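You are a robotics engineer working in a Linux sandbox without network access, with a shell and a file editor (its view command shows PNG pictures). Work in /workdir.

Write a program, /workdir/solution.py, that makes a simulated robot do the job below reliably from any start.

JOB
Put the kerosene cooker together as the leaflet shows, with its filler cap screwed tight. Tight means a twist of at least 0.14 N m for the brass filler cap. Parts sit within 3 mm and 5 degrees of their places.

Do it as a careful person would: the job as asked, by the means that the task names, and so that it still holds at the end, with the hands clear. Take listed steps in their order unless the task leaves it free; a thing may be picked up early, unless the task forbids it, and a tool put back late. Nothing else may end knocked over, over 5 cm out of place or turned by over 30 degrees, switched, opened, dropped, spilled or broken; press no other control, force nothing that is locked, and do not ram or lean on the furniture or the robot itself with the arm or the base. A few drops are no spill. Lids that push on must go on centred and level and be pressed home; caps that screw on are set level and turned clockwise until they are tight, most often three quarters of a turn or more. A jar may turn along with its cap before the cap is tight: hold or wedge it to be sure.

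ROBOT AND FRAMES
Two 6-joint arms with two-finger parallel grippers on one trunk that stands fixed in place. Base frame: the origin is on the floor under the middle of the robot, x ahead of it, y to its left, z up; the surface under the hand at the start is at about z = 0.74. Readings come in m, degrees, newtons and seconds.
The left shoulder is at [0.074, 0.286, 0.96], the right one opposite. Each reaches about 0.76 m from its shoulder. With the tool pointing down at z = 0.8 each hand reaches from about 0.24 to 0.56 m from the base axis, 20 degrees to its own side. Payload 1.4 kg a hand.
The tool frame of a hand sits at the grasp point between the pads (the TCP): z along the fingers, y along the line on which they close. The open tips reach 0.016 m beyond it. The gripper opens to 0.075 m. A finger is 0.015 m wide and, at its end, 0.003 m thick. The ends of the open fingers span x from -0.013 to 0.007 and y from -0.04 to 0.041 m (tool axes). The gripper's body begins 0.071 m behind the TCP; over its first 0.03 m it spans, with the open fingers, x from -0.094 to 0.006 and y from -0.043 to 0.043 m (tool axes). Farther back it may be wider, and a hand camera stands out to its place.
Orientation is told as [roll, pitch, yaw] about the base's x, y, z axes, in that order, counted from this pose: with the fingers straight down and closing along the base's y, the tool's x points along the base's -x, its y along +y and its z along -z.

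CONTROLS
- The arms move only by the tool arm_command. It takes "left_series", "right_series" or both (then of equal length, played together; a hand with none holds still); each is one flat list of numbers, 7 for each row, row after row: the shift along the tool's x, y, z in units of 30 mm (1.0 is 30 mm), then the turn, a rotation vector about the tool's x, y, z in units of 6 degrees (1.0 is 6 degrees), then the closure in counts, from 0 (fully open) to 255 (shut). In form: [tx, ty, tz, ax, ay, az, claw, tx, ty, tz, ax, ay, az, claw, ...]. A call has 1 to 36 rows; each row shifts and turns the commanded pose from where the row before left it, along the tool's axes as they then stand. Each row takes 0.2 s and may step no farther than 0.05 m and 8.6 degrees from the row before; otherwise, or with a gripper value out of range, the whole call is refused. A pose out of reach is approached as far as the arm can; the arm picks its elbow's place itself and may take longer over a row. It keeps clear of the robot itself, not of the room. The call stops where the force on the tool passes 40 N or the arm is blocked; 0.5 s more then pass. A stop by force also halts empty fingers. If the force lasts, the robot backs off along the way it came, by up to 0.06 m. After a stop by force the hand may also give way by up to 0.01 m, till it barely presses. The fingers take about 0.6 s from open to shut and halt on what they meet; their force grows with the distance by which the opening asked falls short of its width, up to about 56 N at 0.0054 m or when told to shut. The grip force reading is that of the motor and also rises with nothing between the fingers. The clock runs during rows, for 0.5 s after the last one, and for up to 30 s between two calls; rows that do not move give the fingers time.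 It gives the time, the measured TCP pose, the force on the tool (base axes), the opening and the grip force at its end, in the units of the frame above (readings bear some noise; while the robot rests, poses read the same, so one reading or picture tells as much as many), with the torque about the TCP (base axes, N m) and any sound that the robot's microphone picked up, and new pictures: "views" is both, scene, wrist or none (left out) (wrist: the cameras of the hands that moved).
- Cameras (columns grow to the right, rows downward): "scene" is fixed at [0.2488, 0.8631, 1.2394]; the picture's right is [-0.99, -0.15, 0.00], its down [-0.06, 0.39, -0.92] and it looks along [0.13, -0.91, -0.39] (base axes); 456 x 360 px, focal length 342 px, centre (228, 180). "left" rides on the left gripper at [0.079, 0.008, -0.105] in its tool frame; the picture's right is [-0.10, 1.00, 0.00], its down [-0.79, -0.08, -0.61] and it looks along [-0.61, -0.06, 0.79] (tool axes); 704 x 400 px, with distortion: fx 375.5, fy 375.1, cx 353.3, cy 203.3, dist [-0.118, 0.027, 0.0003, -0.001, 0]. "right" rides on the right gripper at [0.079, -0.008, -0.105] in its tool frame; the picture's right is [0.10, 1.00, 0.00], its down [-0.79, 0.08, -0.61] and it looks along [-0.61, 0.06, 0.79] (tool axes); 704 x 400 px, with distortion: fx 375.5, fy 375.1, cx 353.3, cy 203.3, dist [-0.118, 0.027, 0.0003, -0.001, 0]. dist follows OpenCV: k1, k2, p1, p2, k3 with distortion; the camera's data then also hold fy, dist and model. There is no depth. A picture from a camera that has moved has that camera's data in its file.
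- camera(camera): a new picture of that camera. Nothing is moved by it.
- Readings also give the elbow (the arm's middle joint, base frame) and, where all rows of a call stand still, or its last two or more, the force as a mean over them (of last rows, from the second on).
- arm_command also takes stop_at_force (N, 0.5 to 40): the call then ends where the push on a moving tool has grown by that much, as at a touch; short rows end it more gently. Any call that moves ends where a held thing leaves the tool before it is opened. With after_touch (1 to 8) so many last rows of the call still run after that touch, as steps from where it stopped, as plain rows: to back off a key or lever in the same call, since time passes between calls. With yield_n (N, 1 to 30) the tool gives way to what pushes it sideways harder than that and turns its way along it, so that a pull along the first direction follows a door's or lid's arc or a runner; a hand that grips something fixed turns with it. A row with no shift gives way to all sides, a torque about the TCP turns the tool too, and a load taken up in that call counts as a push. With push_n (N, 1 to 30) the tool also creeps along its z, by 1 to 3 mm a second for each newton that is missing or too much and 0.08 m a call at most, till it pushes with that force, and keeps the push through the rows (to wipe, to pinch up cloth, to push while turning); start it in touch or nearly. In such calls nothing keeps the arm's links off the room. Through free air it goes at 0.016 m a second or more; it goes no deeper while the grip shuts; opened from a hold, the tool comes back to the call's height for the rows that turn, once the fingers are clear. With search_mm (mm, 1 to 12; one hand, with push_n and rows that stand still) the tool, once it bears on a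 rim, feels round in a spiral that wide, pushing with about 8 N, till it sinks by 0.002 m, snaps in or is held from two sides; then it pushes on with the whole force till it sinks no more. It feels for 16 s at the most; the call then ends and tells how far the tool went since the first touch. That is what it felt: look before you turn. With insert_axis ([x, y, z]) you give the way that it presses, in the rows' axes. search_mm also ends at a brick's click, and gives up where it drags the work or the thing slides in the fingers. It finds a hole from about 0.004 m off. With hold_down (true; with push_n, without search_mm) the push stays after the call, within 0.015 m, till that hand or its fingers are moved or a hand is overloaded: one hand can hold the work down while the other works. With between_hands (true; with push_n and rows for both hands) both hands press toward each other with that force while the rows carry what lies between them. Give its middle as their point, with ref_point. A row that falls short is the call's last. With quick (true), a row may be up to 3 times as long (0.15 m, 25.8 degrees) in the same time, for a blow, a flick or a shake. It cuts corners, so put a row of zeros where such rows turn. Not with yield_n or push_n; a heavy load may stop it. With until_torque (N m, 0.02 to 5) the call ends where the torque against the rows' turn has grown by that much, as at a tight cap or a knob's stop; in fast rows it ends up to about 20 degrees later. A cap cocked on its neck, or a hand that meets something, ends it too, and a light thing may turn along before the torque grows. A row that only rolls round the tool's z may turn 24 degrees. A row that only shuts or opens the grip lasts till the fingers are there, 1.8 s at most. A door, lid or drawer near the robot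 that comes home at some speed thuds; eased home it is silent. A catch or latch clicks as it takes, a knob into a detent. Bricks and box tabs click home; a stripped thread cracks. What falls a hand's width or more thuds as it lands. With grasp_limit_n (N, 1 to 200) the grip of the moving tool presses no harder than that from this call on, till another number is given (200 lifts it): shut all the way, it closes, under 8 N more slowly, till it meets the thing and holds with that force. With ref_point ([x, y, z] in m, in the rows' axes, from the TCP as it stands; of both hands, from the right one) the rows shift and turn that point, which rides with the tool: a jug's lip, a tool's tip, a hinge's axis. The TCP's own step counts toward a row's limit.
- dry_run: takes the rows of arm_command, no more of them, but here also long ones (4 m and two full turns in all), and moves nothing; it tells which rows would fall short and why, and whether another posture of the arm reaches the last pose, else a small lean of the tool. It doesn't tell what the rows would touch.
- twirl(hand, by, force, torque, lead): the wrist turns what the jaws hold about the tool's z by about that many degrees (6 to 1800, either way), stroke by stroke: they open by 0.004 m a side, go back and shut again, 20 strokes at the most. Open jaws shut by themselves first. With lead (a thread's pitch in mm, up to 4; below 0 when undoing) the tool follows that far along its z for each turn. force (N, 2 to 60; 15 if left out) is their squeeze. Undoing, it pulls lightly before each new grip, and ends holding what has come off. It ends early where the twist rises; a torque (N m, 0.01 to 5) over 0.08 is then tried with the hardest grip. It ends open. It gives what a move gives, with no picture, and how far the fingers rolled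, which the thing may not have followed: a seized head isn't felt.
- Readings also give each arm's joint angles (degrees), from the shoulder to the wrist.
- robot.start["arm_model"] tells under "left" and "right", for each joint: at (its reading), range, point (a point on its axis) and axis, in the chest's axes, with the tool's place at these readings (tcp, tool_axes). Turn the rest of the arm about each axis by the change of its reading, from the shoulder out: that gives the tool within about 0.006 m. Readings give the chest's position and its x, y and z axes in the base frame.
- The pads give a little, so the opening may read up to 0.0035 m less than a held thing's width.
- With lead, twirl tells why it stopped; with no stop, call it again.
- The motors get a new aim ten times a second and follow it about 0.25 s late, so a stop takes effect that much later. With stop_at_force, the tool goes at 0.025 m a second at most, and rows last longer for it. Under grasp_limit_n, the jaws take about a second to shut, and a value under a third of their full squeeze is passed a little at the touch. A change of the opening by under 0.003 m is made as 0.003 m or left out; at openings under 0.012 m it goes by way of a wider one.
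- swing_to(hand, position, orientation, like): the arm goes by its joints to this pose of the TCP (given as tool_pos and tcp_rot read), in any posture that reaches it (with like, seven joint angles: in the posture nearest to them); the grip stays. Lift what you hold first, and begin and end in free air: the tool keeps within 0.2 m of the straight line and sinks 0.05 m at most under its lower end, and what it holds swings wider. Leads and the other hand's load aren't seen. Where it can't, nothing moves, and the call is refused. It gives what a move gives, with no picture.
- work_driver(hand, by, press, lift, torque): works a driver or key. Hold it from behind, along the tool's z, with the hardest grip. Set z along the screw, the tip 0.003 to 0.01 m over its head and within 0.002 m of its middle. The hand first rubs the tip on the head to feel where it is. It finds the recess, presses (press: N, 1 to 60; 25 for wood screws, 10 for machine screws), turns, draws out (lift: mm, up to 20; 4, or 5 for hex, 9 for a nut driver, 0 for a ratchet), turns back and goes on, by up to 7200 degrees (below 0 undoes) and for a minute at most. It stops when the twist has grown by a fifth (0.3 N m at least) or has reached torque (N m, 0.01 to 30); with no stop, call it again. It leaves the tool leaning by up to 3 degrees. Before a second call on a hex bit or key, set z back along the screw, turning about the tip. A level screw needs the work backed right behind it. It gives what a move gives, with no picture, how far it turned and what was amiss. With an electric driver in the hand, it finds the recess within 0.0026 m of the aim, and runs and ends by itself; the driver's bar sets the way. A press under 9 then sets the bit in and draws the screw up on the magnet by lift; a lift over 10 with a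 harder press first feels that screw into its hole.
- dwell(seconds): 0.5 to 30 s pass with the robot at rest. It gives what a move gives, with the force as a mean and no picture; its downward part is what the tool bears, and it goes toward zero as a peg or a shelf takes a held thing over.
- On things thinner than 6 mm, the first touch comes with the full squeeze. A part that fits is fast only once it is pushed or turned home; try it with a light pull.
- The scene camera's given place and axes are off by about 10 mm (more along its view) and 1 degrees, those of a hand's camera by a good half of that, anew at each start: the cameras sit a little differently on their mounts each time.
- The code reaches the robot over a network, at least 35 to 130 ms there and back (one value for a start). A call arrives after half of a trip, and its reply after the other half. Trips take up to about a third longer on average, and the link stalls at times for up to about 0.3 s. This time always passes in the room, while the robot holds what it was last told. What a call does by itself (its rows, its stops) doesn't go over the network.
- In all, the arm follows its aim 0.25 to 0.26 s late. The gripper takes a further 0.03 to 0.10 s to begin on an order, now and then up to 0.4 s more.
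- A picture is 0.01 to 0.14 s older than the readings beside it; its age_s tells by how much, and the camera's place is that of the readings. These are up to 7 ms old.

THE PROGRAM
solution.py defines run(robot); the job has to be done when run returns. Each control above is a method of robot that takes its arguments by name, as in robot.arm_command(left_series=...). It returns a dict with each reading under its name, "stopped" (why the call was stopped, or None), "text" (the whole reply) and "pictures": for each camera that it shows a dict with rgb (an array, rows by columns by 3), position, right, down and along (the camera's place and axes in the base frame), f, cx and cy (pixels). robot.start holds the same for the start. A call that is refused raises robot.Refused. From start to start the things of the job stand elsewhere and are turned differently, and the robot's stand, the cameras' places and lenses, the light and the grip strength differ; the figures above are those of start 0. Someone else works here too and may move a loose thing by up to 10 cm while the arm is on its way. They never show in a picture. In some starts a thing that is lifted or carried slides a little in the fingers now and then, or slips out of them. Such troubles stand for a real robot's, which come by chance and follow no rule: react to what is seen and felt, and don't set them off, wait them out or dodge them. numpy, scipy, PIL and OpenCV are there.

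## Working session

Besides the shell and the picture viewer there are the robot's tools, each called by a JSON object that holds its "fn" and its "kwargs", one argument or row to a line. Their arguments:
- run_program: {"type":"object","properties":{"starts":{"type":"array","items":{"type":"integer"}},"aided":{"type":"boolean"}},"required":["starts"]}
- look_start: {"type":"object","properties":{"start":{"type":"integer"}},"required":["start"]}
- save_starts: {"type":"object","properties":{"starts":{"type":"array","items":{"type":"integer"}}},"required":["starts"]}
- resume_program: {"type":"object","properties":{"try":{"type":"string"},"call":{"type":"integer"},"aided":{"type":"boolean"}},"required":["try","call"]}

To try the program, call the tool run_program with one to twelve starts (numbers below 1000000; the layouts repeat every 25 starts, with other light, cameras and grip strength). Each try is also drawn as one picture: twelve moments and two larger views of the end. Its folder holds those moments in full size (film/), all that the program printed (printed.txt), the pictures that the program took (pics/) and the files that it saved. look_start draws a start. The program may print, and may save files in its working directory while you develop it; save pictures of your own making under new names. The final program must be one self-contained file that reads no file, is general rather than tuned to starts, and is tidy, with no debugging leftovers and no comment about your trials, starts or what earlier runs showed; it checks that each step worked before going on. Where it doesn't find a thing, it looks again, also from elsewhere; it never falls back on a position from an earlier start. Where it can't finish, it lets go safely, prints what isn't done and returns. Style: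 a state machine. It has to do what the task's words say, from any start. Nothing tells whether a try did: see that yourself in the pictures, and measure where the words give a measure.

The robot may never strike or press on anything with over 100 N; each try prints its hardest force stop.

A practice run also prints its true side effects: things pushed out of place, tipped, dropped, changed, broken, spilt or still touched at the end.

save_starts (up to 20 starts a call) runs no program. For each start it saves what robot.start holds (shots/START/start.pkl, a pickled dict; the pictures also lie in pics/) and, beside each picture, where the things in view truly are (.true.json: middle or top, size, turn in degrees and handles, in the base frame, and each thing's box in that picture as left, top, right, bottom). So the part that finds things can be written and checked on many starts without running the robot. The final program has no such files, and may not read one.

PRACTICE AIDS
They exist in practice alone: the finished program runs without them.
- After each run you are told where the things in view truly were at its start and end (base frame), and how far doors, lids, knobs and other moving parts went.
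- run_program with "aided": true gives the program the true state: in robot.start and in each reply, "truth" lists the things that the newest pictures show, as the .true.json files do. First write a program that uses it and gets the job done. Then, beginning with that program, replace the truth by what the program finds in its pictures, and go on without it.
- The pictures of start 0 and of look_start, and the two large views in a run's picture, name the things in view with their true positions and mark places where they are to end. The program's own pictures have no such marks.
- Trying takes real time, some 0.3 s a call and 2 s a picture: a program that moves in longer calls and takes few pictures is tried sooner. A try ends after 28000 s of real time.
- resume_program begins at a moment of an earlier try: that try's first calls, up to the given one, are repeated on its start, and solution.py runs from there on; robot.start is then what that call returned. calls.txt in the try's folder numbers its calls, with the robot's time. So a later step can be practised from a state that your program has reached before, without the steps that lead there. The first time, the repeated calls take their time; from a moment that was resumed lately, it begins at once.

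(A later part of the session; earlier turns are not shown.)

View /workdir/v/a.png

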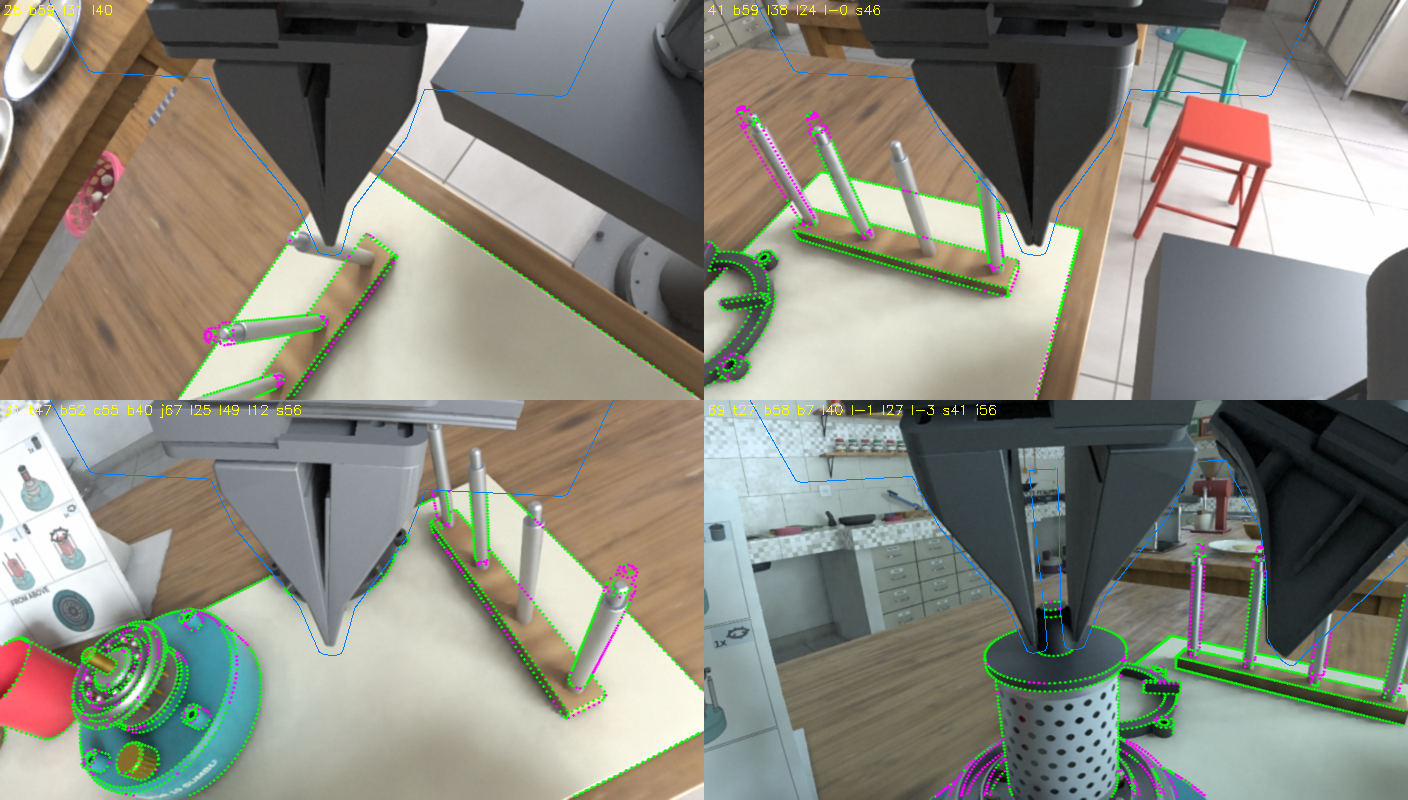

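```bash
cd /workdir && ls && wc -l src/* && cat build.sh && cat src/a_geometry.py src/b_shapes.py
```

```text
bak
build.sh
d
lib.py
pics
runs
shots
solution.py
src
start0
tools
v
   225 src/a_geometry.py
   202 src/b_shapes.py
   171 src/c_vision.py
   381 src/d_world.py
   281 src/e_arm.py
   200 src/f_plan.py
   189 src/g_search.py
   516 src/h_job.py
  2165 total
#!/bin/bash
# build.sh [extra files]
cd /workdir; cat src/[a-z]_*.py > lib.py; cat lib.py "$@" > solution.py
"""Assembles the kerosene cooker with two arms and their hand cameras.

Models of the parts are matched to the edges in each picture. One Kalman filter keeps the poses
of the parts together with the errors of the arms and of the camera mounts. Grasps, viewpoints
and paths are chosen against that model, and a state machine runs and checks the steps.
Lengths are in metres and angles in radians, except in the tables of sizes (mm, degrees).
"""
import functools
import itertools

import cv2
import numpy as np
from scipy.sparse.csgraph import dijkstra
from scipy.spatial.transform import Rotation

MM = 1e-3
DEG = np.pi / 180
UP = np.array([0.0, 0.0, 1.0])
SIDES = ("left", "right")


class Trouble(Exception):
    """A step did not work out; the message says how."""


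# ---------------------------------------------------------------- geometry

def length(v):
    return np.linalg.norm(v, axis=-1)


def unit(v):
    return v / np.maximum(length(v), 1e-12)[..., None]


def skew(v):
    return np.array([[0, -v[2], v[1]], [v[2], 0, -v[0]], [-v[1], v[0], 0]])


def turn(axis, angle):
    """Rotation about a unit axis; an array of angles gives a stack."""
    k, angle = skew(axis), np.asarray(angle, float)[..., None, None]
    return np.eye(3) + np.sin(angle) * k + (1 - np.cos(angle)) * (k @ k)


def rotation(vector):
    return turn(unit(np.asarray(vector, float)), length(vector))


def pose(rot=np.eye(3), at=(0, 0, 0)):
    rot, at = np.asarray(rot), np.asarray(at)
    out = np.zeros(np.broadcast_shapes(rot.shape[:-2], at.shape[:-1]) + (4, 4))
    out[..., :3, :3], out[..., :3, 3], out[..., 3, 3] = rot, at, 1
    return out


def shift(x=0.0, y=0.0, z=0.0):
    return pose(at=(x, y, z))


def spin(angle):
    return pose(turn(UP, angle))


def inverse(frame):
    rot = np.swapaxes(frame[..., :3, :3], -1, -2)
    return pose(rot, -(rot @ frame[..., :3, 3:])[..., 0])


def carry(frame, points):
    """Points (or one point) of a frame, told in its parent."""
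    points = np.asarray(points, float)
    at = frame[..., :3, 3] if points.ndim == 1 else frame[..., None, :3, 3]
    return points @ np.swapaxes(frame[..., :3, :3], -1, -2) + at


def nudge(twist):
    """The pose for a shift and a rotation vector."""
    return pose(rotation(twist[3:]), twist[:3])


def twist_of(frame):
    return np.r_[frame[:3, 3], Rotation.from_matrix(frame[:3, :3]).as_rotvec()]


def adjoint(frame):
    """Takes a twist from a frame to its parent."""
    rot = frame[:3, :3]
    return np.block([[rot, skew(frame[:3, 3]) @ rot], [np.zeros((3, 3)), rot]])


def angle_between(a, b):
    return np.arctan2(length(np.cross(a, b)), np.sum(a * b, axis=-1))


def swing(a, b):
    """The least rotation that takes direction a to direction b."""
    return turn(unit(np.cross(a, b)), angle_between(a, b))


def spread(x, y, z, roll, pitch, yaw):
    """Standard deviations of a pose from mm and degrees."""
    return np.array([x * MM, y * MM, z * MM, roll * DEG, pitch * DEG, yaw * DEG])


# ---------------------------------------------------------------- the robot's build

DOWN = np.diag([-1.0, 1.0, -1.0])
SHOULDER = {"left": np.array([0.06, 0.3, 0.96]), "right": np.array([0.06, -0.3, 0.96])}
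JOINT_AXES = np.array([(0, 0, 1), (0, 1, 0), (0, 1, 0), (0, 1, 0), (-1, 0, 0), (0, 0, -1)], float)
JOINT_POINTS = np.array([(0, 0, 0), (20, 0, 0), (20, 0, 264), (265, 0, 324), (265, 0, 250),
                         (265, 0, 250)]) * MM
JOINT_ZERO = np.array([0, 0, 90, 90, 90, 0]) * DEG
JOINT_LOW = np.array([-110, -60, 28, -85, 6, -115]) * DEG
JOINT_HIGH = np.array([110, 115, 170, 85, 174, 115]) * DEG
WRIST_TO_TCP = np.array([44, 0, 166.3]) * MM
CAMERA_AT = np.array([79, 0, -105]) * MM
OPEN = 75 * MM


def chain(side, q):
    """Tool pose, joint places and joint axes for joint angles, or for a stack of them."""
    rot = np.broadcast_to(np.eye(3), q.shape[:-1] + (3, 3))
    origin, places, axes = SHOULDER[side], [], []
    for j, (axis, point) in enumerate(zip(JOINT_AXES, JOINT_POINTS)):
        places.append(origin + rot @ point)
        axes.append(rot @ axis)
        rot = rot @ turn(axis, q[..., j] - JOINT_ZERO[j])
        origin = places[-1] - rot @ point
    rot = rot @ DOWN
    return pose(rot, places[-1] + rot @ WRIST_TO_TCP), np.stack(places, -2), np.stack(axes, -2)


def solve_joints(side, tool):
    """Joint angles for tool poses; NaN where the arm is too short."""
    wrist = carry(tool, -WRIST_TO_TCP) - SHOULDER[side]
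    heading = np.arctan2(wrist[..., 1], wrist[..., 0])
    rot = turn(UP, -heading) @ tool[..., :3, :3]
    pitch = np.arctan2(rot[..., 0, 2], -rot[..., 2, 2])
    out = length(wrist[..., :2]) - 0.02 - 0.074 * np.sin(pitch)
    high = wrist[..., 2] + 0.074 * np.cos(pitch)
    upper, fore, span = 0.264, np.hypot(0.245, 0.06), np.hypot(out, high)
    span = np.where((span < upper + fore) & (span > 0.05), span, np.nan)
    lift = np.arctan2(out, high) - np.arccos((upper**2 + span**2 - fore**2) / (2 * upper * span))
    bend = np.arccos((span**2 - upper**2 - fore**2) / (2 * upper * fore)) + np.arctan2(0.06, 0.245)
    ahead = np.cos(pitch)[..., None] * rot[..., 0, :] + np.sin(pitch)[..., None] * rot[..., 2, :]
    return np.stack([heading, lift, bend, np.pi - pitch - lift - bend,
                     np.arccos(np.clip(rot[..., 1, 2], -1, 1)),
                     np.arctan2(ahead[..., 1], -ahead[..., 0])], -1)


def jacobian(side, q):
    """Twists of the tool about the base's origin, one column for each joint."""
    _, places, axes = chain(side, q)
    return np.c_[np.cross(places, axes), axes].T


def levers(side, q):
    """Lever of the hand's weight about each joint."""
    tool, places, axes = chain(side, q)
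    weight = carry(tool, (-0.04, 0, -0.13))[..., None, :]
    return np.sum(np.cross(weight - places, -UP) * axes, -1)


def leaning(heading, pitch, roll=0.0):
    """Tool orientation: fingers down, leant forward by pitch toward a heading."""
    return turn(UP, heading) @ turn((1, 0, 0), roll) @ turn((0, -1, 0), pitch) @ DOWN


def corners(x, y, z):
    return np.array(list(itertools.product(x, y, z)), float)


# A finger in the tool frame, with y counted outward from its pad.
FINGER_PIECES = [np.array(piece, float) * MM for piece in (
    [(6, -1, 16.5), (6, 2.7, 16.5), (2, -1, 17), (-8, -1, 13.5), (-8, 2.5, 13.5), (6, 7.6, -12),
     (6, 0.5, -12), (-30, 7.6, -12), (-30, 0.5, -12)],
    [(6, 7.6, -12), (6, 0.5, -12), (-30, 7.6, -12), (-30, 0.5, -12), (7, 21, -45), (7, 24, -62),
     (6, 2, -62), (-49, 1, -30), (-49, 15, -30), (-60, 2, -62), (-60, 24, -62)],
    [(-49, 1, -30), (-49, 15, -30), (-85, 2, -49), (-85, 22, -49), (-94, 2, -66), (-94, 24, -66),
     (-60, 2, -62), (-60, 24, -62)])]
FINGER_EDGES = np.array([[(5.9, 2.6, 16.5), (6.1, 7.6, -12.1)],
                         [(6.1, 7.6, -12.1), (7.1, 20.4, -45.4)],
                         [(5.9, -0.7, 13.4), (6.2, 2.8, -47.7)],
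                         [(-7.6, -0.2, 13.4), (-36.9, 1.0, -20.9)],
                         [(5.9, -0.7, 13.4), (-7.6, -0.2, 13.4)]]) * MM
PALM = corners((-94, 7), (-55, 55), (-95, -62)) * MM


def on_finger(points, sign, width):
    return (points + (0, width / 2, 0)) * (1, sign, 1)


def finger_balls():
    """Balls (x, y, z, radius) that fill one finger."""
    balls = []
    for z in (14, 10, 5, 0, -6, -13, -21, -30, -40, -52):
        half = np.interp(-z, (-16, 12, 45, 62), (1.4, 3.8, 10.5, 12))
        back = np.interp(-z, (-16, -13, 30, 49, 55), (-2, -8, -49, -85, -94))
        count = int((6 - back) / (half + 4)) + 2
        balls += [(x, half, z, half) for x in np.linspace(back + half, 6.5 - half, count)]
    return np.array(balls) * MM


FINGER_BALLS = finger_balls()
HAND_BALLS = np.array(
    [(x, y, -80, 20) for x in (-78, -55, -32, -10) for y in (-36, -12, 12, 36)]
    + [(-44, 0, z, 36) for z in (-115, -145, -175)]
    + [(85, 0, -113, 33), (55, 0, -125, 12), (30, 0, -130, 12), (5, 0, -135, 12)]) * MM


def hand_balls(width):
    fingers = [np.c_[on_finger(FINGER_BALLS[:, :3], sign, width), FINGER_BALLS[:, 3]]
               for sign in (1, -1)]
    return np.vstack(fingers + [HAND_BALLS])


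def link_balls(places):
    """Balls along the upper arm, the forearm and the wrist."""
    centres = [places[..., j, :] + t * (places[..., j + 1, :] - places[..., j, :])
               for j, count in ((1, 4), (2, 6), (3, 2)) for t in np.arange(1, count + 1) / count]
    centres = np.stack(centres, -2)
    return np.concatenate([centres, np.full(centres.shape[:-1] + (1,), 0.045)], -1)


# ---------------------------------------------------------------- shapes of the parts

BOX_SIGNS = corners((-1, 1), (-1, 1), (-1, 1))


class Shape:
    """A part made of lathed profiles and boxes, standing on its origin with z as its axis.

    lathes: (x, y, [(radius, z), ...]), each profile counter-clockwise.
    boxes: (x, y, heading, length, width, bottom, top).
    bulk: tubes (x, y, inner radius, outer radius, bottom, top) that hold the lathes, for collisions.
    """

    def __init__(self, lathes=(), boxes=(), bulk=()):
        self.lathes = [(np.array([x, y, 0]) * MM, np.array(line) * MM) for x, y, line in lathes]
        self.boxes = [(pose(turn(UP, heading * DEG), np.array([x, y, (low + high) / 2]) * MM),
                       np.array([long, wide, high - low]) * MM / 2)
                      for x, y, heading, long, wide, low, high in boxes]
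        self.bulk = np.array(bulk, float).reshape(-1, 6) * MM
        self.balls = self._balls()
        low, high = self.balls[:, :3].min(0), self.balls[:, :3].max(0)
        self.middle = (low + high) / 2
        self.reach = (length(self.balls[:, :3] - self.middle) + self.balls[:, 3]).max()
        self.height = max([top for *_, top in self.bulk] + [f[2, 3] + h[2] for f, h in self.boxes])
        self.radius = (length(self.balls[:, :2]) + self.balls[:, 3]).max()
        self.round = not boxes and not any(at.any() for at, _ in self.lathes)
        self.leeway = 0.2 * MM / np.array([self.radius, self.radius, self.height])
        self.samples, self.sketched = int(40 + 300 * self.radius), {}

    def _balls(self):
        balls = []
        for x, y, _, radius, low, high in self.bulk:
            size = min(radius, (high - low) / 2, 7 * MM if radius < 10 * MM else 3 * MM)
            around = np.linspace(0, 2 * np.pi, int(2 * np.pi * (radius - size) / 0.013) + 2)[1:]
            for z in np.linspace(low + size, high - size, int((high - low) / 0.014) + 2):
                balls += [(x + (radius - size) * np.cos(a), y + (radius - size) * np.sin(a), z, size)
                          for a in around]
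        for frame, half in self.boxes:
            balls += [(*point, 0) for point in carry(frame, BOX_SIGNS * half)]
        return np.array(balls)

    def marks(self, frame, count=24):
        """A few points spread over the part at a pose."""
        return carry(frame, self.balls[np.linspace(0, len(self.balls) - 1, count).astype(int), :3])

    def flipped(self, frame):
        """The pose that fills the same place the other way up."""
        return frame @ pose(turn((1, 0, 0), np.pi), (0, 0, self.height))

    def distance(self, points):
        """Signed distance of points from the part's bulk."""
        gaps = [np.stack([abs(np.hypot(points[..., 0] - x, points[..., 1] - y) - mid) - (outer - mid),
                          abs(points[..., 2] - (low + high) / 2) - (high - low) / 2], -1)
                for x, y, inner, outer, low, high in self.bulk
                for mid in [(inner + outer) / 2 if inner else 0]]
        gaps += [abs(carry(inverse(frame), points)) - half for frame, half in self.boxes]
        return np.min([length(np.maximum(gap, 0)) + np.minimum(gap.max(-1), 0) for gap in gaps], 0)

    def edges(self, eye, step):
        """Points and directions along the rims, creases and contours that face an eye."""
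        found = [piece for at, line in self.lathes for piece in lathe_edges(at, line, eye, step)]
        found += [piece for frame, half in self.boxes for piece in box_edges(frame, half, eye, step)]
        return np.vstack([p for p, _ in found]), unit(np.vstack([t for _, t in found]))

    def first_hit(self, points, ways):
        """How far each ray goes till it meets the part, leaving out its first millimetre."""
        hits = [lathe_hit(line, points - at, ways) for at, line in self.lathes]
        for frame, half in self.boxes:
            local, along = carry(inverse(frame), points), ways @ frame[:3, :3] + 1e-12
            a, b = (-half - local) / along, (half - local) / along
            enter = np.maximum(np.minimum(a, b).max(1), MM)
            hits.append(np.where(enter < np.maximum(a, b).min(1), enter, np.inf))
        return np.min(hits, 0)

    def hides(self, points, eye):
        """Whether the part lies between each point and an eye."""
        return self.first_hit(points, unit(eye - points)) < length(eye - points)

    def sketches(self, eyes):
        """For each eye, a fixed count of visible edge points with their directions."""
        away = eyes - self.middle
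        keys = np.round(np.c_[5 * unit(away), 2.5 * np.log(length(away))]).astype(int)
        keys, which = np.unique(keys, axis=0, return_inverse=True)
        for key in {*map(tuple, keys)} - {*self.sketched}:
            eye = self.middle + unit(np.array(key[:3]) + 0.01) * np.exp(key[3] / 2.5)
            points, tangents = self.edges(eye, self.reach / 14)
            shown = np.nonzero(~self.hides(points, eye))[0]
            shown = shown[np.linspace(0, len(shown) - 1, self.samples).astype(int)]
            self.sketched[key] = np.c_[points[shown], tangents[shown]]
        found = np.array([self.sketched[tuple(key)] for key in keys])[which.ravel()]
        return found[..., :3], found[..., 3:]


def lathe_edges(at, line, eye, step):
    eye = eye - at
    bearing, run = np.arctan2(eye[1], eye[0]), np.diff(line, axis=0)
    normal = unit(np.c_[run[:, 1], -run[:, 0]])
    sway = normal[:, 0] * np.hypot(eye[0], eye[1])
    limit = normal[:, 0] * line[:-1, 0] - normal[:, 1] * (eye[2] - line[:-1, 1])
    for i, (radius, z) in enumerate(line):
        if radius < 0.1 * MM:
            continue
        count = max(12, int(2 * np.pi * radius / step))
        around = (np.arange(count) + 0.5) * 2 * np.pi / count
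        faces = [max(i - 1, 0), min(i, len(run) - 1)]
        front = sway[faces, None] * np.cos(around) > limit[faces, None]
        convex = np.linalg.det(run[faces]) > -1e-12
        around = bearing + around[front.any(0) if convex else front.all(0)]
        cos, sin, zero = np.cos(around), np.sin(around), np.zeros(len(around))
        yield at + np.c_[radius * cos, radius * sin, zero + z], np.c_[-sin, cos, zero]
    for i in np.nonzero((normal[:, 0] > 0.1) & (abs(limit) < sway))[0]:
        count = int(length(run[i]) / step + 0.5)
        radius, z = (line[i] + (np.arange(count)[:, None] + 0.5) / max(count, 1) * run[i]).T
        for around in bearing + np.array([-1, 1]) * np.arccos(limit[i] / sway[i]):
            cos, sin = np.cos(around), np.sin(around)
            yield (at + np.c_[radius * cos, radius * sin, z],
                   np.tile([run[i, 0] * cos, run[i, 0] * sin, run[i, 1]], (count, 1)))


def box_edges(frame, half, eye, step):
    eye = carry(inverse(frame), eye)
    for signs, axis in itertools.product(BOX_SIGNS, range(3)):
        if signs[axis] < 0 and np.delete(signs * eye > half, axis).any():
            count = int(2 * half[axis] / step + 0.5)
            points = np.tile(signs * half, (count, 1))
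            points[:, axis] += (np.arange(count) + 0.5) / max(count, 1) * 2 * half[axis]
            yield carry(frame, points), np.tile(frame[:3, axis], (count, 1))


def lathe_hit(line, points, ways):
    """How far rays go till they meet a lathed profile."""
    rise = np.where(abs(ways[:, 2]) < 1e-6, 1e-6, ways[:, 2])
    a = np.sum(ways[:, :2] ** 2, 1) + 1e-12
    b, c = np.sum(points[:, :2] * ways[:, :2], 1), np.sum(points[:, :2] ** 2, 1)
    ends = (np.array([[line[:, 1].min() - 1e-5], [line[:, 1].max() + 1e-5]]) - points[:, 2]) / rise
    first, last = np.maximum(ends.min(0), MM), ends.max(0)
    t = np.clip(-b / a, first, last)
    near = (first < last) & ((a * t + 2 * b) * t + c < line[:, 0].max() ** 2)
    hits = np.full(len(points), np.inf)
    if near.any():
        a, b, c, rise = a[near], b[near], c[near], rise[near]
        radius, (widen, climb) = line[:-1, :1], np.diff(line, axis=0).T[:, :, None]
        u, v = (line[:-1, 1:] - points[near, 2]) / rise, (climb + 1e-7) / rise
        qa, qb = a * v * v - widen**2 + 1e-20, (a * u + b) * v - radius * widen
        root = qb * qb - qa * ((a * u + 2 * b) * u + c - radius**2)
        along = (np.multiply.outer((-1, 1), np.sqrt(np.maximum(root, 0))) - qb) / qa
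        t = u + v * along
        hits[near] = np.where((root >= 0) & (along > 0) & (along < 1) & (t > MM), t, np.inf).min((0, 1))
    return hits


def ring(inner, outer, low, high):
    return [(inner, low), (outer, low), (outer, high), (inner, high), (inner, low)]


def tube(inner, outer, height):
    return Shape([(0, 0, ring(inner, outer, 0, height))], bulk=[(0, 0, inner, outer, 0, height)])


def circle(radius, first):
    """Four places round an axis, with their bearings."""
    return [(radius * np.cos(a * DEG), radius * np.sin(a * DEG), a) for a in first + np.arange(4) * 90]


SOCKETS = circle(78, 45)
NECK = (0, -76)
KNOB = [(6.9, 76), (5, 78), (0, 78)]
DRUM = (0, 0, [(0, 0), (90, 0), (95, 5), (95, 51), (91, 55), (42.9, 55), (42.9, 64.1), (40.7, 62),
               (40.7, 55), (0, 55)])
SHAPES = {
    "board": Shape(boxes=[(0, 0, 0, 860, 340, -12, 0), (345.5, 0, 90, 241, 32, 0, 16)]),
    "drum": Shape([DRUM], bulk=[(0, 0, 0, 95, 0, 55)]),
    "neck": Shape([(0, 0, [(9.4, 0), (9.4, 15), (0, 15)])], bulk=[(0, 0, 0, 9.4, 0, 15)]),
    "tank": Shape(
        [DRUM, (*NECK, [(9.4, 55), (9.4, 70), (0, 70)])]
        + [(x, y, [(8.4, 55), (8.4, 71), (6.2, 71), (4.2, 69), (4.2, 55)]) for x, y, _ in SOCKETS],
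        bulk=[(0, 0, 0, 95, 0, 55), (0, 0, 40.7, 43, 55, 64), (*NECK, 0, 9.4, 55, 70)]
        + [(x, y, 0, 8.4, 55, 71) for x, y, _ in SOCKETS]),
    "cap": Shape([(0, 0, [(9.8, 0), (13.5, 0), (13.5, 18.2), (12, 20), (0, 20)]),
                  (0, 0, [(0, 10), (9.8, 10), (9.8, 0)])],
                 bulk=[(0, 0, 0, 13.5, 0, 20)]),
    "burner": Shape(
        [(0, 0, [(0, 0), (39.8, 0), (39.8, 10), (0, 10)]),
         (0, 0, [(0, 41), (51.8, 41), (51.8, 44), (46.2, 44), (43.4, 51), (43.4, 44), (35.2, 44),
                 (32.6, 51), (32.6, 44), (20.5, 44), (20.5, 49), (17.5, 52), (6.9, 52)] + KNOB)],
        bulk=[(0, 0, 0, 39.8, 0, 40), (0, 0, 0, 52, 40, 44), (0, 0, 0, 44, 44, 52),
              (0, 0, 0, 6.9, 52, 78)]),
    "inner sleeve": Shape(
        [(0, 0, [(0, 0), (23.7, 0), (23.7, 58), (26.7, 58), (26.7, 61), (6.9, 61)] + KNOB)],
        bulk=[(0, 0, 0, 23.7, 0, 57), (0, 0, 0, 26.7, 57, 61), (0, 0, 0, 6.9, 61, 78)]),
    "outer sleeve": tube(36.2, 38.3, 74.2),
    "jacket": tube(47.6, 49.5, 90),
    "leg": Shape([(0, 0, [(0, 0), (3.7, 0), (3.7, 14), (6.45, 14), (6.45, 133), (3.9, 133),
                          (3.9, 145.4), (2.3, 147), (0, 147)])],
                 bulk=[(0, 0, 0, 3.9, 0, 147), (0, 0, 0, 6.5, 14, 133)]),
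    "support": Shape(
        [(0, 0, ring(60, 72, 0, 12.8))] + [(x, y, ring(4.7, 9.3, 0, 12.8)) for x, y, _ in SOCKETS],
        [(x, y, a, 39, 4.9, 13.2, 26) for x, y, a in circle(56.2, 0)],
        bulk=[(0, 0, 60, 72, 0, 13)] + [(x, y, 0, 9.3, 0, 13) for x, y, _ in SOCKETS]),
}
```

```bash
cd /workdir && cat src/g_search.py
```

```text
# ---------------------------------------------------------------- finding things

# Hue and its tolerance (degrees), and the ranges of saturation and of brightness.
TEAL, BRASS = (186, 24, 0.3, 1, 0.08, 1), (42, 9, 0.45, 1, 0.1, 1)
DARK, GREY = (0, 180, 0, 0.35, 0, 0.4), (0, 180, 0, 0.35, 0, 1)
TINTS = {"drum": TEAL, "tank": TEAL, "neck": BRASS, "cap": BRASS, "inner sleeve": DARK,
         "support": DARK, "burner": GREY, "leg": GREY, "board": (0, 180, 0, 0.3, 0.3, 1),
         "jacket": (-2, 12, 0.5, 1, 0.08, 1), "outer sleeve": (32, 12, 0.3, 1, 0, 0.7)}
WORK_AREA = np.array([(0.17, -0.66), (0.72, 0.66)])
CELL = 2 * MM
ON_LEVEL, ASKEW = spread(3, 3, 0.3, 0.2, 0.2, 3), spread(3, 3, 3, 4, 4, 4)


def tinted(view, kind):
    """How nearly each pixel, or one beside it, has the colour of a kind of thing."""
    hue, within, pale, rich, dark, bright = TINTS[kind]
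    h, s, v = np.moveaxis(cv2.cvtColor(view.colour / 255, cv2.COLOR_RGB2HSV), -1, 0)
    beyond = np.max([abs((h - hue + 180) % 360 - 180) / within - 1, (pale - s) / 0.2, (s - rich) / 0.2,
                     (dark - v) / 0.1, (v - bright) / 0.2], 0)
    return cv2.dilate(cv2.blur(np.clip(1 - 2 * beyond, 0, 1), (3, 3)), np.ones((5, 5)))


def tilt_of(frame):
    return np.arccos(np.clip(frame[..., 2, 2], -1, 1))


def grid(low, high, step):
    return np.dstack(np.meshgrid(*(np.arange(a, b, step) for a, b in zip(low, high)))).reshape(-1, 2)


class Relief:
    """The height of the table and of the things on it."""

    def __init__(self, world, skip=()):
        self.spots = grid(*WORK_AREA, CELL)
        self.heights = np.full(len(self.spots), TABLE_TOP)
        self.size = np.round((self.spots[-1] - self.spots[0]) / CELL).astype(int) + 1
        for thing in world.known():
            if thing not in skip:
                self.add(thing.shape, world.frame_of(thing))

    def add(self, shape, frame):
        near = length(self.spots - carry(frame, shape.middle)[:2]) < shape.reach
        above = carry(inverse(frame), np.c_[self.spots[near], np.full(near.sum(), 1.2)])
        drop = shape.first_hit(above, np.tile(-frame[2, :3], (len(above), 1)))
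        self.heights[near] = np.maximum(self.heights[near], 1.2 - drop)

    def at(self, points):
        cell = np.clip(np.round((points[..., :2] - self.spots[0]) / CELL).astype(int), 0, self.size - 1)
        return self.heights[cell[..., 1] * self.size[0] + cell[..., 0]]

    def lower(self, shape, frames):
        """The poses, let down till the part touches."""
        balls = shape.balls[:: len(shape.balls) // 80 + 1]
        points = carry(frames, balls[:, :3])
        frames = frames.copy()
        frames[..., 2, 3] -= (points[..., 2] - balls[:, 3] - self.at(points)).min(-1)
        return frames


class Search:
    """Looks for things in several views at once, past those that are known."""

    def __init__(self, world, views):
        self.world, self.views, self.chance = world, views, world.chance
        self.relief = Relief(world)
        self.depths = [view.depth.copy() for view in views]
        self.tints, self.tint_kind = [], None
        for thing in world.known():
            if thing.kind != "board":
                self.screen(thing.shape, world.frame_of(thing))

    def place(self, thing, frame):
        """Enters a thing that was found into the estimate."""
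        ground = self.relief.at(carry(frame, thing.shape.balls[:, :3]))
        level = np.sin(tilt_of(frame)) < 0.04 and np.ptp(ground) < MM
        if level:
            frame = pose(swing(frame[:3, 2], UP * np.sign(frame[2, 2])) @ frame[:3, :3], frame[:3, 3])
            frame = self.relief.lower(thing.shape, frame)
        self.world.put(thing, frame, ON_LEVEL if level else ASKEW)
        thing.missed = 0
        self.relief.add(thing.shape, frame)
        self.screen(thing.shape, frame)

    def screen(self, shape, frame):
        """Marks what a thing hides in each view."""
        for view, depth in zip(self.views, self.depths):
            back, rays = inverse(frame) @ view.camera, view.lens.coarse_rays
            ways = unit(rays) @ back[:3, :3].T
            near = length(np.cross(shape.middle - back[:3, 3], ways)) < shape.reach
            far = np.full(len(rays), 9, np.float32)
            far[near] = shape.first_hit(np.tile(back[:3, 3], (near.sum(), 1)), ways[near]) / length(rays[near])
            far = cv2.erode(far.reshape(len(depth) // 2, -1), np.ones((3, 3)))
            np.minimum(depth, far.repeat(2, 0).repeat(2, 1), out=depth)

    def rate(self, kind, frames, blur):
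        """How well the views bear out a thing at each pose; by colour alone without a blur."""
        shape = SHAPES[kind]
        if kind != self.tint_kind:
            self.tints, self.tint_kind = [tinted(view, kind) for view in self.views], kind
        total, count = np.zeros(len(frames)), np.zeros(len(frames))
        for view, depth, tint in zip(self.views, self.depths, self.tints):
            local = inverse(view.camera) @ frames
            middle = carry(local, shape.middle)
            near = np.nonzero((middle[:, 2] > 0.08 - shape.reach) & (
                abs(middle[:, :2]) < (1.15, 0.62) * middle[:, 2:] + 1.5 * shape.reach).all(1))[0]
            for part in np.array_split(near, len(near) // 2000 + 1) if len(near) else ():
                points, tangents = shape.sketches(inverse(local[part])[:, :3, 3])
                seen = carry(local[part], points)
                pixels = view.lens.project(seen)
                row, column, inside = view.place(pixels)
                shown = inside & (seen[..., 2] > 0.05) & (seen[..., 2] < depth[row, column])
                marks = tint[row, column]
                if blur:
                    along = view.lens.project(carry(local[part], points + 1e-4 * tangents)) - pixels
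                    marks = marks * (view.support(pixels, along, blur) + 0.1) - 0.1
                weight = np.minimum(0.35 / length(middle[part]), 1) ** 2
                total[part] += weight * (marks * shown).mean(1)
                count[part] += weight * shown.mean(1)
        return total / (count + 0.35)

    def strew(self, kind, spots, tilt=0.0):
        """Poses at rest over spots, with a tilt and any heading."""
        shape = SHAPES[kind]
        rot = turn(UP, self.chance.uniform(-np.pi, np.pi, len(spots))) @ turn((1, 0, 0), tilt)
        return self.relief.lower(shape, pose(rot, np.c_[spots, np.zeros(len(spots))] - rot @ shape.middle))

    def improve(self, kind, frames, tilting=True):
        """The best pose, and its score, from ever finer trials round the best of some poses."""
        shape = SHAPES[kind]
        for blur, kept, step in ((4, 30, 5 * MM), (4, 14, 4 * MM), (2, 7, 2 * MM), (2, 3, MM), (2, 1, 0)):
            scores = self.rate(kind, frames, blur) - 0.02 * (abs(np.sin(2 * tilt_of(frames))) > 0.01)
            marks, order, best = carry(frames, shape.middle + np.eye(3) * shape.reach), np.argsort(-scores), []
            while len(order) and len(best) < kept:
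                best.append(order[0])
                order = order[length(marks[order] - marks[order[0]]).max(1) > 2 * step]
            frames = np.repeat(frames[best], 900 // len(best), 0)
            moves = self.chance.normal(size=(len(frames), 5)) * step * self.chance.random((len(frames), 1)) * 2
            moves[:: 900 // len(best)] = 0
            moves[:, 3:] *= tilting * (self.chance.random((len(frames), 1)) < 0.5)
            rot = Rotation.from_rotvec(moves[:, [3, 4, 2]] / shape.reach).as_matrix() @ frames[:, :3, :3]
            middle = carry(frames, shape.middle) + moves[:, :3] * (1, 1, 0)
            frames = pose(rot, middle - rot @ shape.middle)
            frames = frames if kind == "board" else self.relief.lower(shape, frames)
        return scores[best[0]], frames[0]

    def find(self, kind, tilts=(0,), around=None):
        """The best pose of a part at rest, anywhere or round a place, and its score."""
        spots = grid(*WORK_AREA, 7 * MM) if around is None else grid(around[:2] - 0.15, around[:2] + 0.15, 4 * MM)
        trials = [self.strew(kind, np.tile(spots, (4 if np.sin(tilt) > 0.1 else 1, 1)), tilt) for tilt in tilts]
        return max((self.improve(kind, frames) for frames in trials), key=lambda found: found[0])

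    def unseen(self, around=None):
        """Points in the likeliest patch that the views have shown least."""
        spots = grid(*WORK_AREA, 0.02)
        spots = np.c_[spots, self.relief.at(spots) + 0.01]
        seen = sum((view.shows(local, 12, depth) * np.minimum(0.35 / length(local), 1) ** 2
                    for view, depth in zip(self.views, self.depths)
                    for local in [carry(inverse(view.camera), spots)]), np.zeros(len(spots)))
        likely = 0.15 + (spots[:, 2] > BOARD_TOP)
        if around is not None:
            likely = likely + 30 * np.exp(-(length(spots[:, :2] - around[:2]) / 0.12) ** 2)
        likely = likely * np.exp(-4 * seen)
        patches = np.exp(-(length(spots[:, None] - spots) / 0.11) ** 2) * likely
        patch = patches[patches.sum(1).argmax()]
        return self.chance.choice(spots, 30, p=patch / patch.sum())

    def find_drum(self):
        """The tank by its colour, which asks little of the cameras' poses."""
        spots = grid(*WORK_AREA, 10 * MM)
        frames = pose(at=np.c_[spots, np.full(len(spots), BOARD_TOP)])
        scores = self.rate("drum", frames, None)
        return scores.max(), frames[scores.argmax()]

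    def find_neck(self, drum):
        """The tank's pose, turned so that its neck is where it shows."""
        frames = drum @ spin(np.arange(360) * DEG)
        scores = self.rate("neck", frames @ shift(*np.multiply(NECK + (55,), MM)), 4)
        return scores.max(), frames[scores.argmax()]

    def find_board(self):
        """The board lies along the table, with its rack at either end."""
        place = self.chance.uniform((0.3, -0.25, BOARD_TOP), (0.58, 0.25, BOARD_TOP), (12000, 3))
        yaw = self.chance.choice((-90, 90), len(place)) + self.chance.normal(0, 4, len(place))
        frames = pose(turn(UP, yaw * DEG), place)
        best = frames[np.argsort(-self.rate("board", frames, 4))[:6]]
        slides = pose(at=np.outer(np.arange(-0.3, 0.3, 0.005), (1, 0, 0)))
        frames = (best[:, None, None] @ slides[:, None] @ spin(np.array([0, np.pi]))).reshape(-1, 4, 4)
        return self.improve("board", frames, tilting=False)
```

```bash
cd /workdir && cat src/h_job.py | head -330
```

```text
# ---------------------------------------------------------------- the two arms together

# Poses of the left tool (place; heading, pitch, roll); the right one's are their mirror images.
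HOME = ((0.27, 0.44, 1.0), (25, 15, 0))
SURVEY = [((0.36, 0.11, 1.02), (-25, 14, 0)), ((0.42, 0.2, 0.99), (-65, 22, 0)),
          ((0.33, 0.04, 0.99), (15, 16, 0)), ((0.27, 0.2, 0.99), (-12, 0, 0)),
          ((0.4, 0.3, 1.04), (4, 18, 0)), ((0.28, 0.39, 0.99), (0, 2, 0))]
RACK_HOLES = [shift(0.3455, y, 0.002) for y in (-0.105, -0.035, 0.035, 0.105)]
FOUND = {"support": 0.17, "leg": 0.12, "neck": 0.1, "board": 0.18, "drum": 0.4, "tank": 0.18}


def mirrored(side, place, angles):
    sign = 1 if side == "left" else -1
    heading, pitch, roll = np.array(angles) * DEG
    return pose(leaning(sign * heading, pitch, sign * roll), np.array(place) * (1, sign, 1))


def found(kind, score):
    return score > FOUND.get(kind, 0.22)


def demand(kind, score, frame):
    if not found(kind, score):
        raise Trouble(f"the {kind} is not to be seen")
    return frame


def bearing_of(view, point):
    ray = point - view.camera[:3, 3]
    return np.arctan2(ray[1], ray[0])


class Crew:
    """The two arms, their cameras and the estimate that they share."""

    def __init__(self, robot):
        self.world = World(robot.start)
        self.arms = {side: Arm(robot, self.world, side) for side in SIDES}
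        for side in SIDES:
            self.world.fit_fingers(View(robot.start["pictures"][side], side, self.world.joints[side]))
        self.tank, self.board = self.world.add("tank"), self.world.add("board")

    def park(self, side):
        arm = self.arms[side]
        goal = solve_joints(side, mirrored(side, *HOME))
        if abs(goal - arm.joints).max() > 5 * DEG:
            arm.travel(goal)

    def snap(self, side, focus=None):
        """Takes a picture and updates the estimate, trying hardest for one thing."""
        view = self.arms[side].photo()
        self.world.observe(view)
        if focus:
            self.world.follow(view, focus)
        for thing, score in view.scores.items():
            thing.missed = 0 if score >= SEEN else thing.missed + (score < 0.6 * SEEN)
        return view

    def look(self, side, marks, focus=None, **wishes):
        """Takes a picture of some points from a good place."""
        arm = self.arms[side]
        if arm.width > 2 * MM and not self.world.held(side):
            arm.claw = 255
        arm.travel(viewpoint(self.world, side, marks, **wishes))
        arm.rest()
        return self.snap(side, focus)

    def tour(self, stray):
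        """Pictures of the whole table, from places that stray so far from the usual ones."""
        views = []
        for side in SIDES:
            self.arms[side].claw = 255
            self.park(side)
        for side, arm in self.arms.items():
            for place, angles in SURVEY:
                aim = mirrored(side, place, angles + self.world.chance.uniform(-stray, stray, 3) * (1, 0.4, 0))
                arm.travel(solve_joints(side, aim))
                arm.rest()
                views.append(self.snap(side))
            self.park(side)
        return views

    def find_tank_and_board(self, views):
        """The tank's drum first shows how the arms err; then the rest can be told by its edges."""
        world, tank = self.world, self.tank
        tank.shape = SHAPES["drum"]
        try:
            world.put(tank, demand("drum", *Search(world, views).find_drum()), spread(20, 20, 0.3, 0.2, 0.2, 0))
            world.recall(views)
            for view in views:
                view.camera = world.camera(view.side, view.joints)
            search = Search(world, views)
            frame = demand("neck", *search.find_neck(world.frame_of(tank)))
        finally:
            tank.shape = SHAPES["tank"]
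            world.lose(tank)
        world.put(self.board, demand("board", *search.find_board()), spread(6, 6, 0.2, 0.05, 0.05, 1))
        world.put(tank, frame, ON_LEVEL)
        world.recall(views)

    def spot(self, search, thing, around):
        """The likeliest pose of a lost thing in the views of a search, with its score."""
        if thing is self.tank:
            score, frame = search.find("drum", around=around)
            return score, search.find_neck(frame)[1]
        best = search.find(thing.kind, HOLDS[thing.kind].tilts, around)
        if thing.kind == "leg":
            holes = self.world.frame_of(self.board) @ np.array(RACK_HOLES)
            scores = search.rate("leg", holes, 2)
            best = max(best, (scores.max(), holes[scores.argmax()]), key=lambda pair: pair[0])
        return best

    def seek(self, thing, views=()):
        """Looks for a thing from one place after another till two looks agree on it."""
        world, views, guess, doubted = self.world, list(views), None, []
        world.lose(thing)
        free = [side for side in SIDES if not world.held(side)]
        for looks in range(14):
            search = Search(world, views)
            score, frame = self.spot(search, thing, thing.last_place if looks < 4 else None) if views else (0, np.eye(4))
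            middle = carry(frame, thing.shape.middle)
            if guess is not None and length(middle - guess) < 0.02 and found(thing.kind, score):
                search.place(thing, frame)
                world.recall(views[-2:])
                return
            doubted += [] if guess is None else [guess]
            if found(thing.kind, 1.6 * score) and all(length(middle - place) > 0.02 for place in doubted):
                guess, marks = middle, thing.shape.marks(frame)
                wishes = {"distance": 0.17 + thing.shape.reach, "across": [bearing_of(views[-1], middle)]}
            else:
                guess, marks = None, search.unseen(thing.last_place)
                wishes = {"distance": 0.32, "elevation": 55 * DEG}
            side = min(free, key=lambda side: length(marks.mean(0) - SHOULDER[side]))
            if other_side(side) in free:
                self.park(other_side(side))
            views.append(self.look(side, marks, **wishes))
        raise Trouble(f"the {thing.kind} is not to be found")


# ---------------------------------------------------------------- the job

IN_HAND, SLID = spread(0.7, 0.7, 0.7, 0.8, 0.8, 0.8), spread(2, 2, 2, 2, 2, 2)
CAP_TRAVEL = 4.5 * MM
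TIGHT = 0.2
TRIES = 6


class Step:
    """One part and its seat on the tank (mm)."""

    def __init__(self, thing, x, y, z):
        self.thing, self.hold, self.seat = thing, HOLDS[thing.kind], shift(x * MM, y * MM, z * MM)
        self.done, self.troubles = False, 0


class Job(Crew):
    """The state machine. Each state is a method that gives the next one."""

    def __init__(self, robot):
        super().__init__(robot)
        self.refused = robot.Refused
        leaflet = ([("cap", *NECK, 65), ("burner", 0, 0, 55), ("inner sleeve", 0, 0, 99),
                    ("outer sleeve", 0, 0, 99), ("jacket", 0, 0, 99)]
                   + [("leg", x, y, 57) for x, y, _ in SOCKETS] + [("support", 0, 0, 190)])
        self.steps = [Step(self.world.add(kind), *seat) for kind, *seat in leaflet]
        self.legs = [step for step in self.steps if step.thing.kind == "leg"]
        self.step, self.arm, self.trouble = self.steps[0], self.arms["left"], None
        self.grasp = self.way = self.aside = None
        self.misses = 0

    def run(self):
        state = self.survey
        while state:
            try:
                state = state()
            except (Trouble, self.refused) as trouble:
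                self.trouble = str(trouble)
                self.step.troubles += 1
                state = self.recover if self.step.troubles < TRIES else self.finish

    # What the states have in common.

    @property
    def part(self):
        return self.step.thing

    @property
    def helper(self):
        return other_side(self.arm.side)

    @property
    def middle(self):
        return carry(self.world.frame_of(self.part), self.part.shape.middle)

    def seat(self, step):
        """Where a part is to go. The support goes where the tops of the legs are."""
        seat = self.world.frame_of(self.tank) @ step.seat
        if step.thing.kind == "support" and all(leg.done for leg in self.legs):
            tops = [carry(inverse(seat) @ self.world.frame_of(leg.thing), (0, 0, 0.145)) @ (1, 1j, 0)
                    for leg in self.legs]
            eyes = [leg.seat[:3, 3] @ (1, 1j, 0) for leg in self.legs]
            seat = seat @ shift(np.mean(tops).real, np.mean(tops).imag) @ spin(np.angle(np.vdot(eyes, tops)))
        return seat

    def offset(self, step):
        """How a part is off its seat: aside at its foot, upward, and in angle."""
        frame = inverse(self.seat(step)) @ self.world.frame_of(step.thing)
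        yaw = 0 if step.thing.shape.round else (np.arctan2(frame[1, 0], frame[0, 0]) + np.pi / 4) % (np.pi / 2) - np.pi / 4
        return length(frame[:2, 3]), frame[2, 3], max(tilt_of(frame), abs(yaw))

    def seated(self, step, within=2 * MM, angle=4 * DEG):
        aside, high, askew = self.offset(step)
        return aside < within and high < within and askew < angle

    def over_seat(self, height):
        """The tool's pose that holds the part at a height over its seat."""
        return shift(z=height) @ self.seat(self.step) @ self.way @ inverse(self.part.base)

    def at_part(self, gap=None):
        """The tool's pose to grasp the loose part, or a gap short of the fingers reaching it."""
        frame = self.world.frame_of(self.part)
        outward, depth = way_in(self.part, frame, frame @ self.grasp)
        return pose(at=outward * (0 if gap is None else depth + gap)) @ frame @ self.grasp

    def measure(self, sigma):
        """Pictures the part with both cameras; tells in how many it shows."""
        self.world.doubt(self.part, sigma)
        return sum(self.snap(side, self.part).scores.get(self.part, 0) >= SEEN
                   for side in (self.arm.side, self.helper))

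    def watch(self, marks, swept=()):
        """Has the helper look at the part and the tank, across the working hand's line of sight."""
        ray = self.world.camera(self.arm.side)[:3, 2]
        across = [np.arctan2(ray[1], ray[0])]
        for _ in range(3):
            view = self.look(self.helper, marks, self.part, distance=0.2, elevation=30 * DEG,
                             across=across, ignore=[self.part], swept=swept)
            if min(view.scores.get(self.part, 0), view.scores.get(self.tank, 0)) >= SEEN:
                return True
            across.append(bearing_of(view, self.middle))
        return False

    def let_go(self, parent):
        """Opens the fingers round the part, which rests on something, and backs off."""
        frame, arm = self.world.frame_of(self.part), self.arm
        outward, depth = way_in(self.part, frame, arm.tool)
        self.world.put(self.part, frame, SLID, parent)
        arm.way_out = outward * (depth + 0.015)
        arm.set_width(self.step.hold.opening)
        arm.back_off()

    def set_down(self, place):
        """Takes the held part to a free place on the board and leaves it there."""
        arm, part = self.arm, self.part
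        arm.travel(arm.solve(shift(z=0.03) @ place @ inverse(part.base)))
        self.world.doubt(part, SLID)
        self.snap(arm.side, part)
        arm.settle(shift(z=0.008) @ place @ inverse(part.base), 1.5 * MM)
        arm.creep(shift(z=-MM) @ place @ inverse(part.base))
        arm.bear(-self.step.hold.weight, self.middle)
        self.let_go(None)
        self.world.lose(part)

    # The states.

    def survey(self):
        """Finds the tank, the board and every part."""
        world = self.world
        views = self.tour(min(8 * self.step.troubles, 16))
        self.find_tank_and_board(views)
        search = Search(world, views)
        holes = sorted(world.frame_of(self.board) @ np.array(RACK_HOLES), key=lambda hole: hole[0, 3])
        sockets = sorted((leg.seat for leg in self.legs), key=lambda seat: -(world.frame_of(self.tank) @ seat)[0, 3])
        for leg, hole, socket in zip(self.legs, holes, sockets):
            leg.seat = socket
            if found("leg", search.rate("leg", hole[None], 2)[0]):
                search.place(leg.thing, hole)
        unsure = []
        for thing in sorted(world.things, key=lambda thing: -thing.shape.radius):
            if thing.base is None:
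                score, frame = search.find(thing.kind)
                if found(thing.kind, score) and thing.kind != "leg":
                    search.place(thing, frame)
                if thing.base is None or thing.kind == "cap" or tilt_of(frame) > 2 * DEG:
                    unsure.append(thing)
        for thing in unsure:
            self.seek(thing, views)
        return self.next_step

    def next_step(self):
        """Takes up the first step that is not done, once all loose things' places are known."""
        for thing in self.world.things:
            if thing.base is None or thing.missed >= 4 and thing.parent is None and thing is not self.board:
                self.seek(thing)
        self.step = next((step for step in self.steps if not step.done), self.step)
        if self.step.done:
            return self.inspect
        if self.part.kind == "cap" and self.seated(self.step):
            return self.screw
        return self.approach

    def approach(self):
        """Chooses a grasp and brings the open fingers over the part, making sure it is still there."""
        world, part, seat = self.world, self.part, self.seat(self.step)
        frame = world.frame_of(part)
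        _, side, turned, grasp, *aside = plan_seating(world, part, frame, seat) or plan_detour(world, part, seat)
        self.arm, self.grasp = self.arms[side], inverse(frame) @ turned @ grasp
        self.aside = aside[0] @ inverse(turned) @ frame if aside else None
        self.reach_part()
        return self.pick

    def reach_part(self):
        arm, world, part = self.arm, self.world, self.part
        self.park(self.helper)
        arm.claw = claw_for(self.step.hold.opening)
        gaps = np.array([0.06, 0.045, 0.03, 0.015])
        goals = world.joints_for(arm.side, np.array([self.at_part(gap) for gap in gaps]))
        arm.travel(goals[np.minimum(Room(world, arm.side, self.step.hold.opening).clearance(goals), 0.015).argmax()])
        arm.rest()
        world.doubt(part, spread(1, 1, 0.2, 0.2, 0.2, 1))
        far = self.snap(arm.side, part).scores.get(part, 0)
        near = 0
        if far >= 0.6 * SEEN:
            arm.settle(self.at_part(0.008), 2 * MM)
            near = self.snap(arm.side, part).scores.get(part, far)
        if near < SEEN:
            world.lose(part)
            raise Trouble(f"the {part.kind} is not where it was")
        arm.settle(self.at_part(0.004), 1.2 * MM)
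        arm.way_out = (self.at_part(0.015) - self.at_part())[:3, 3]
```

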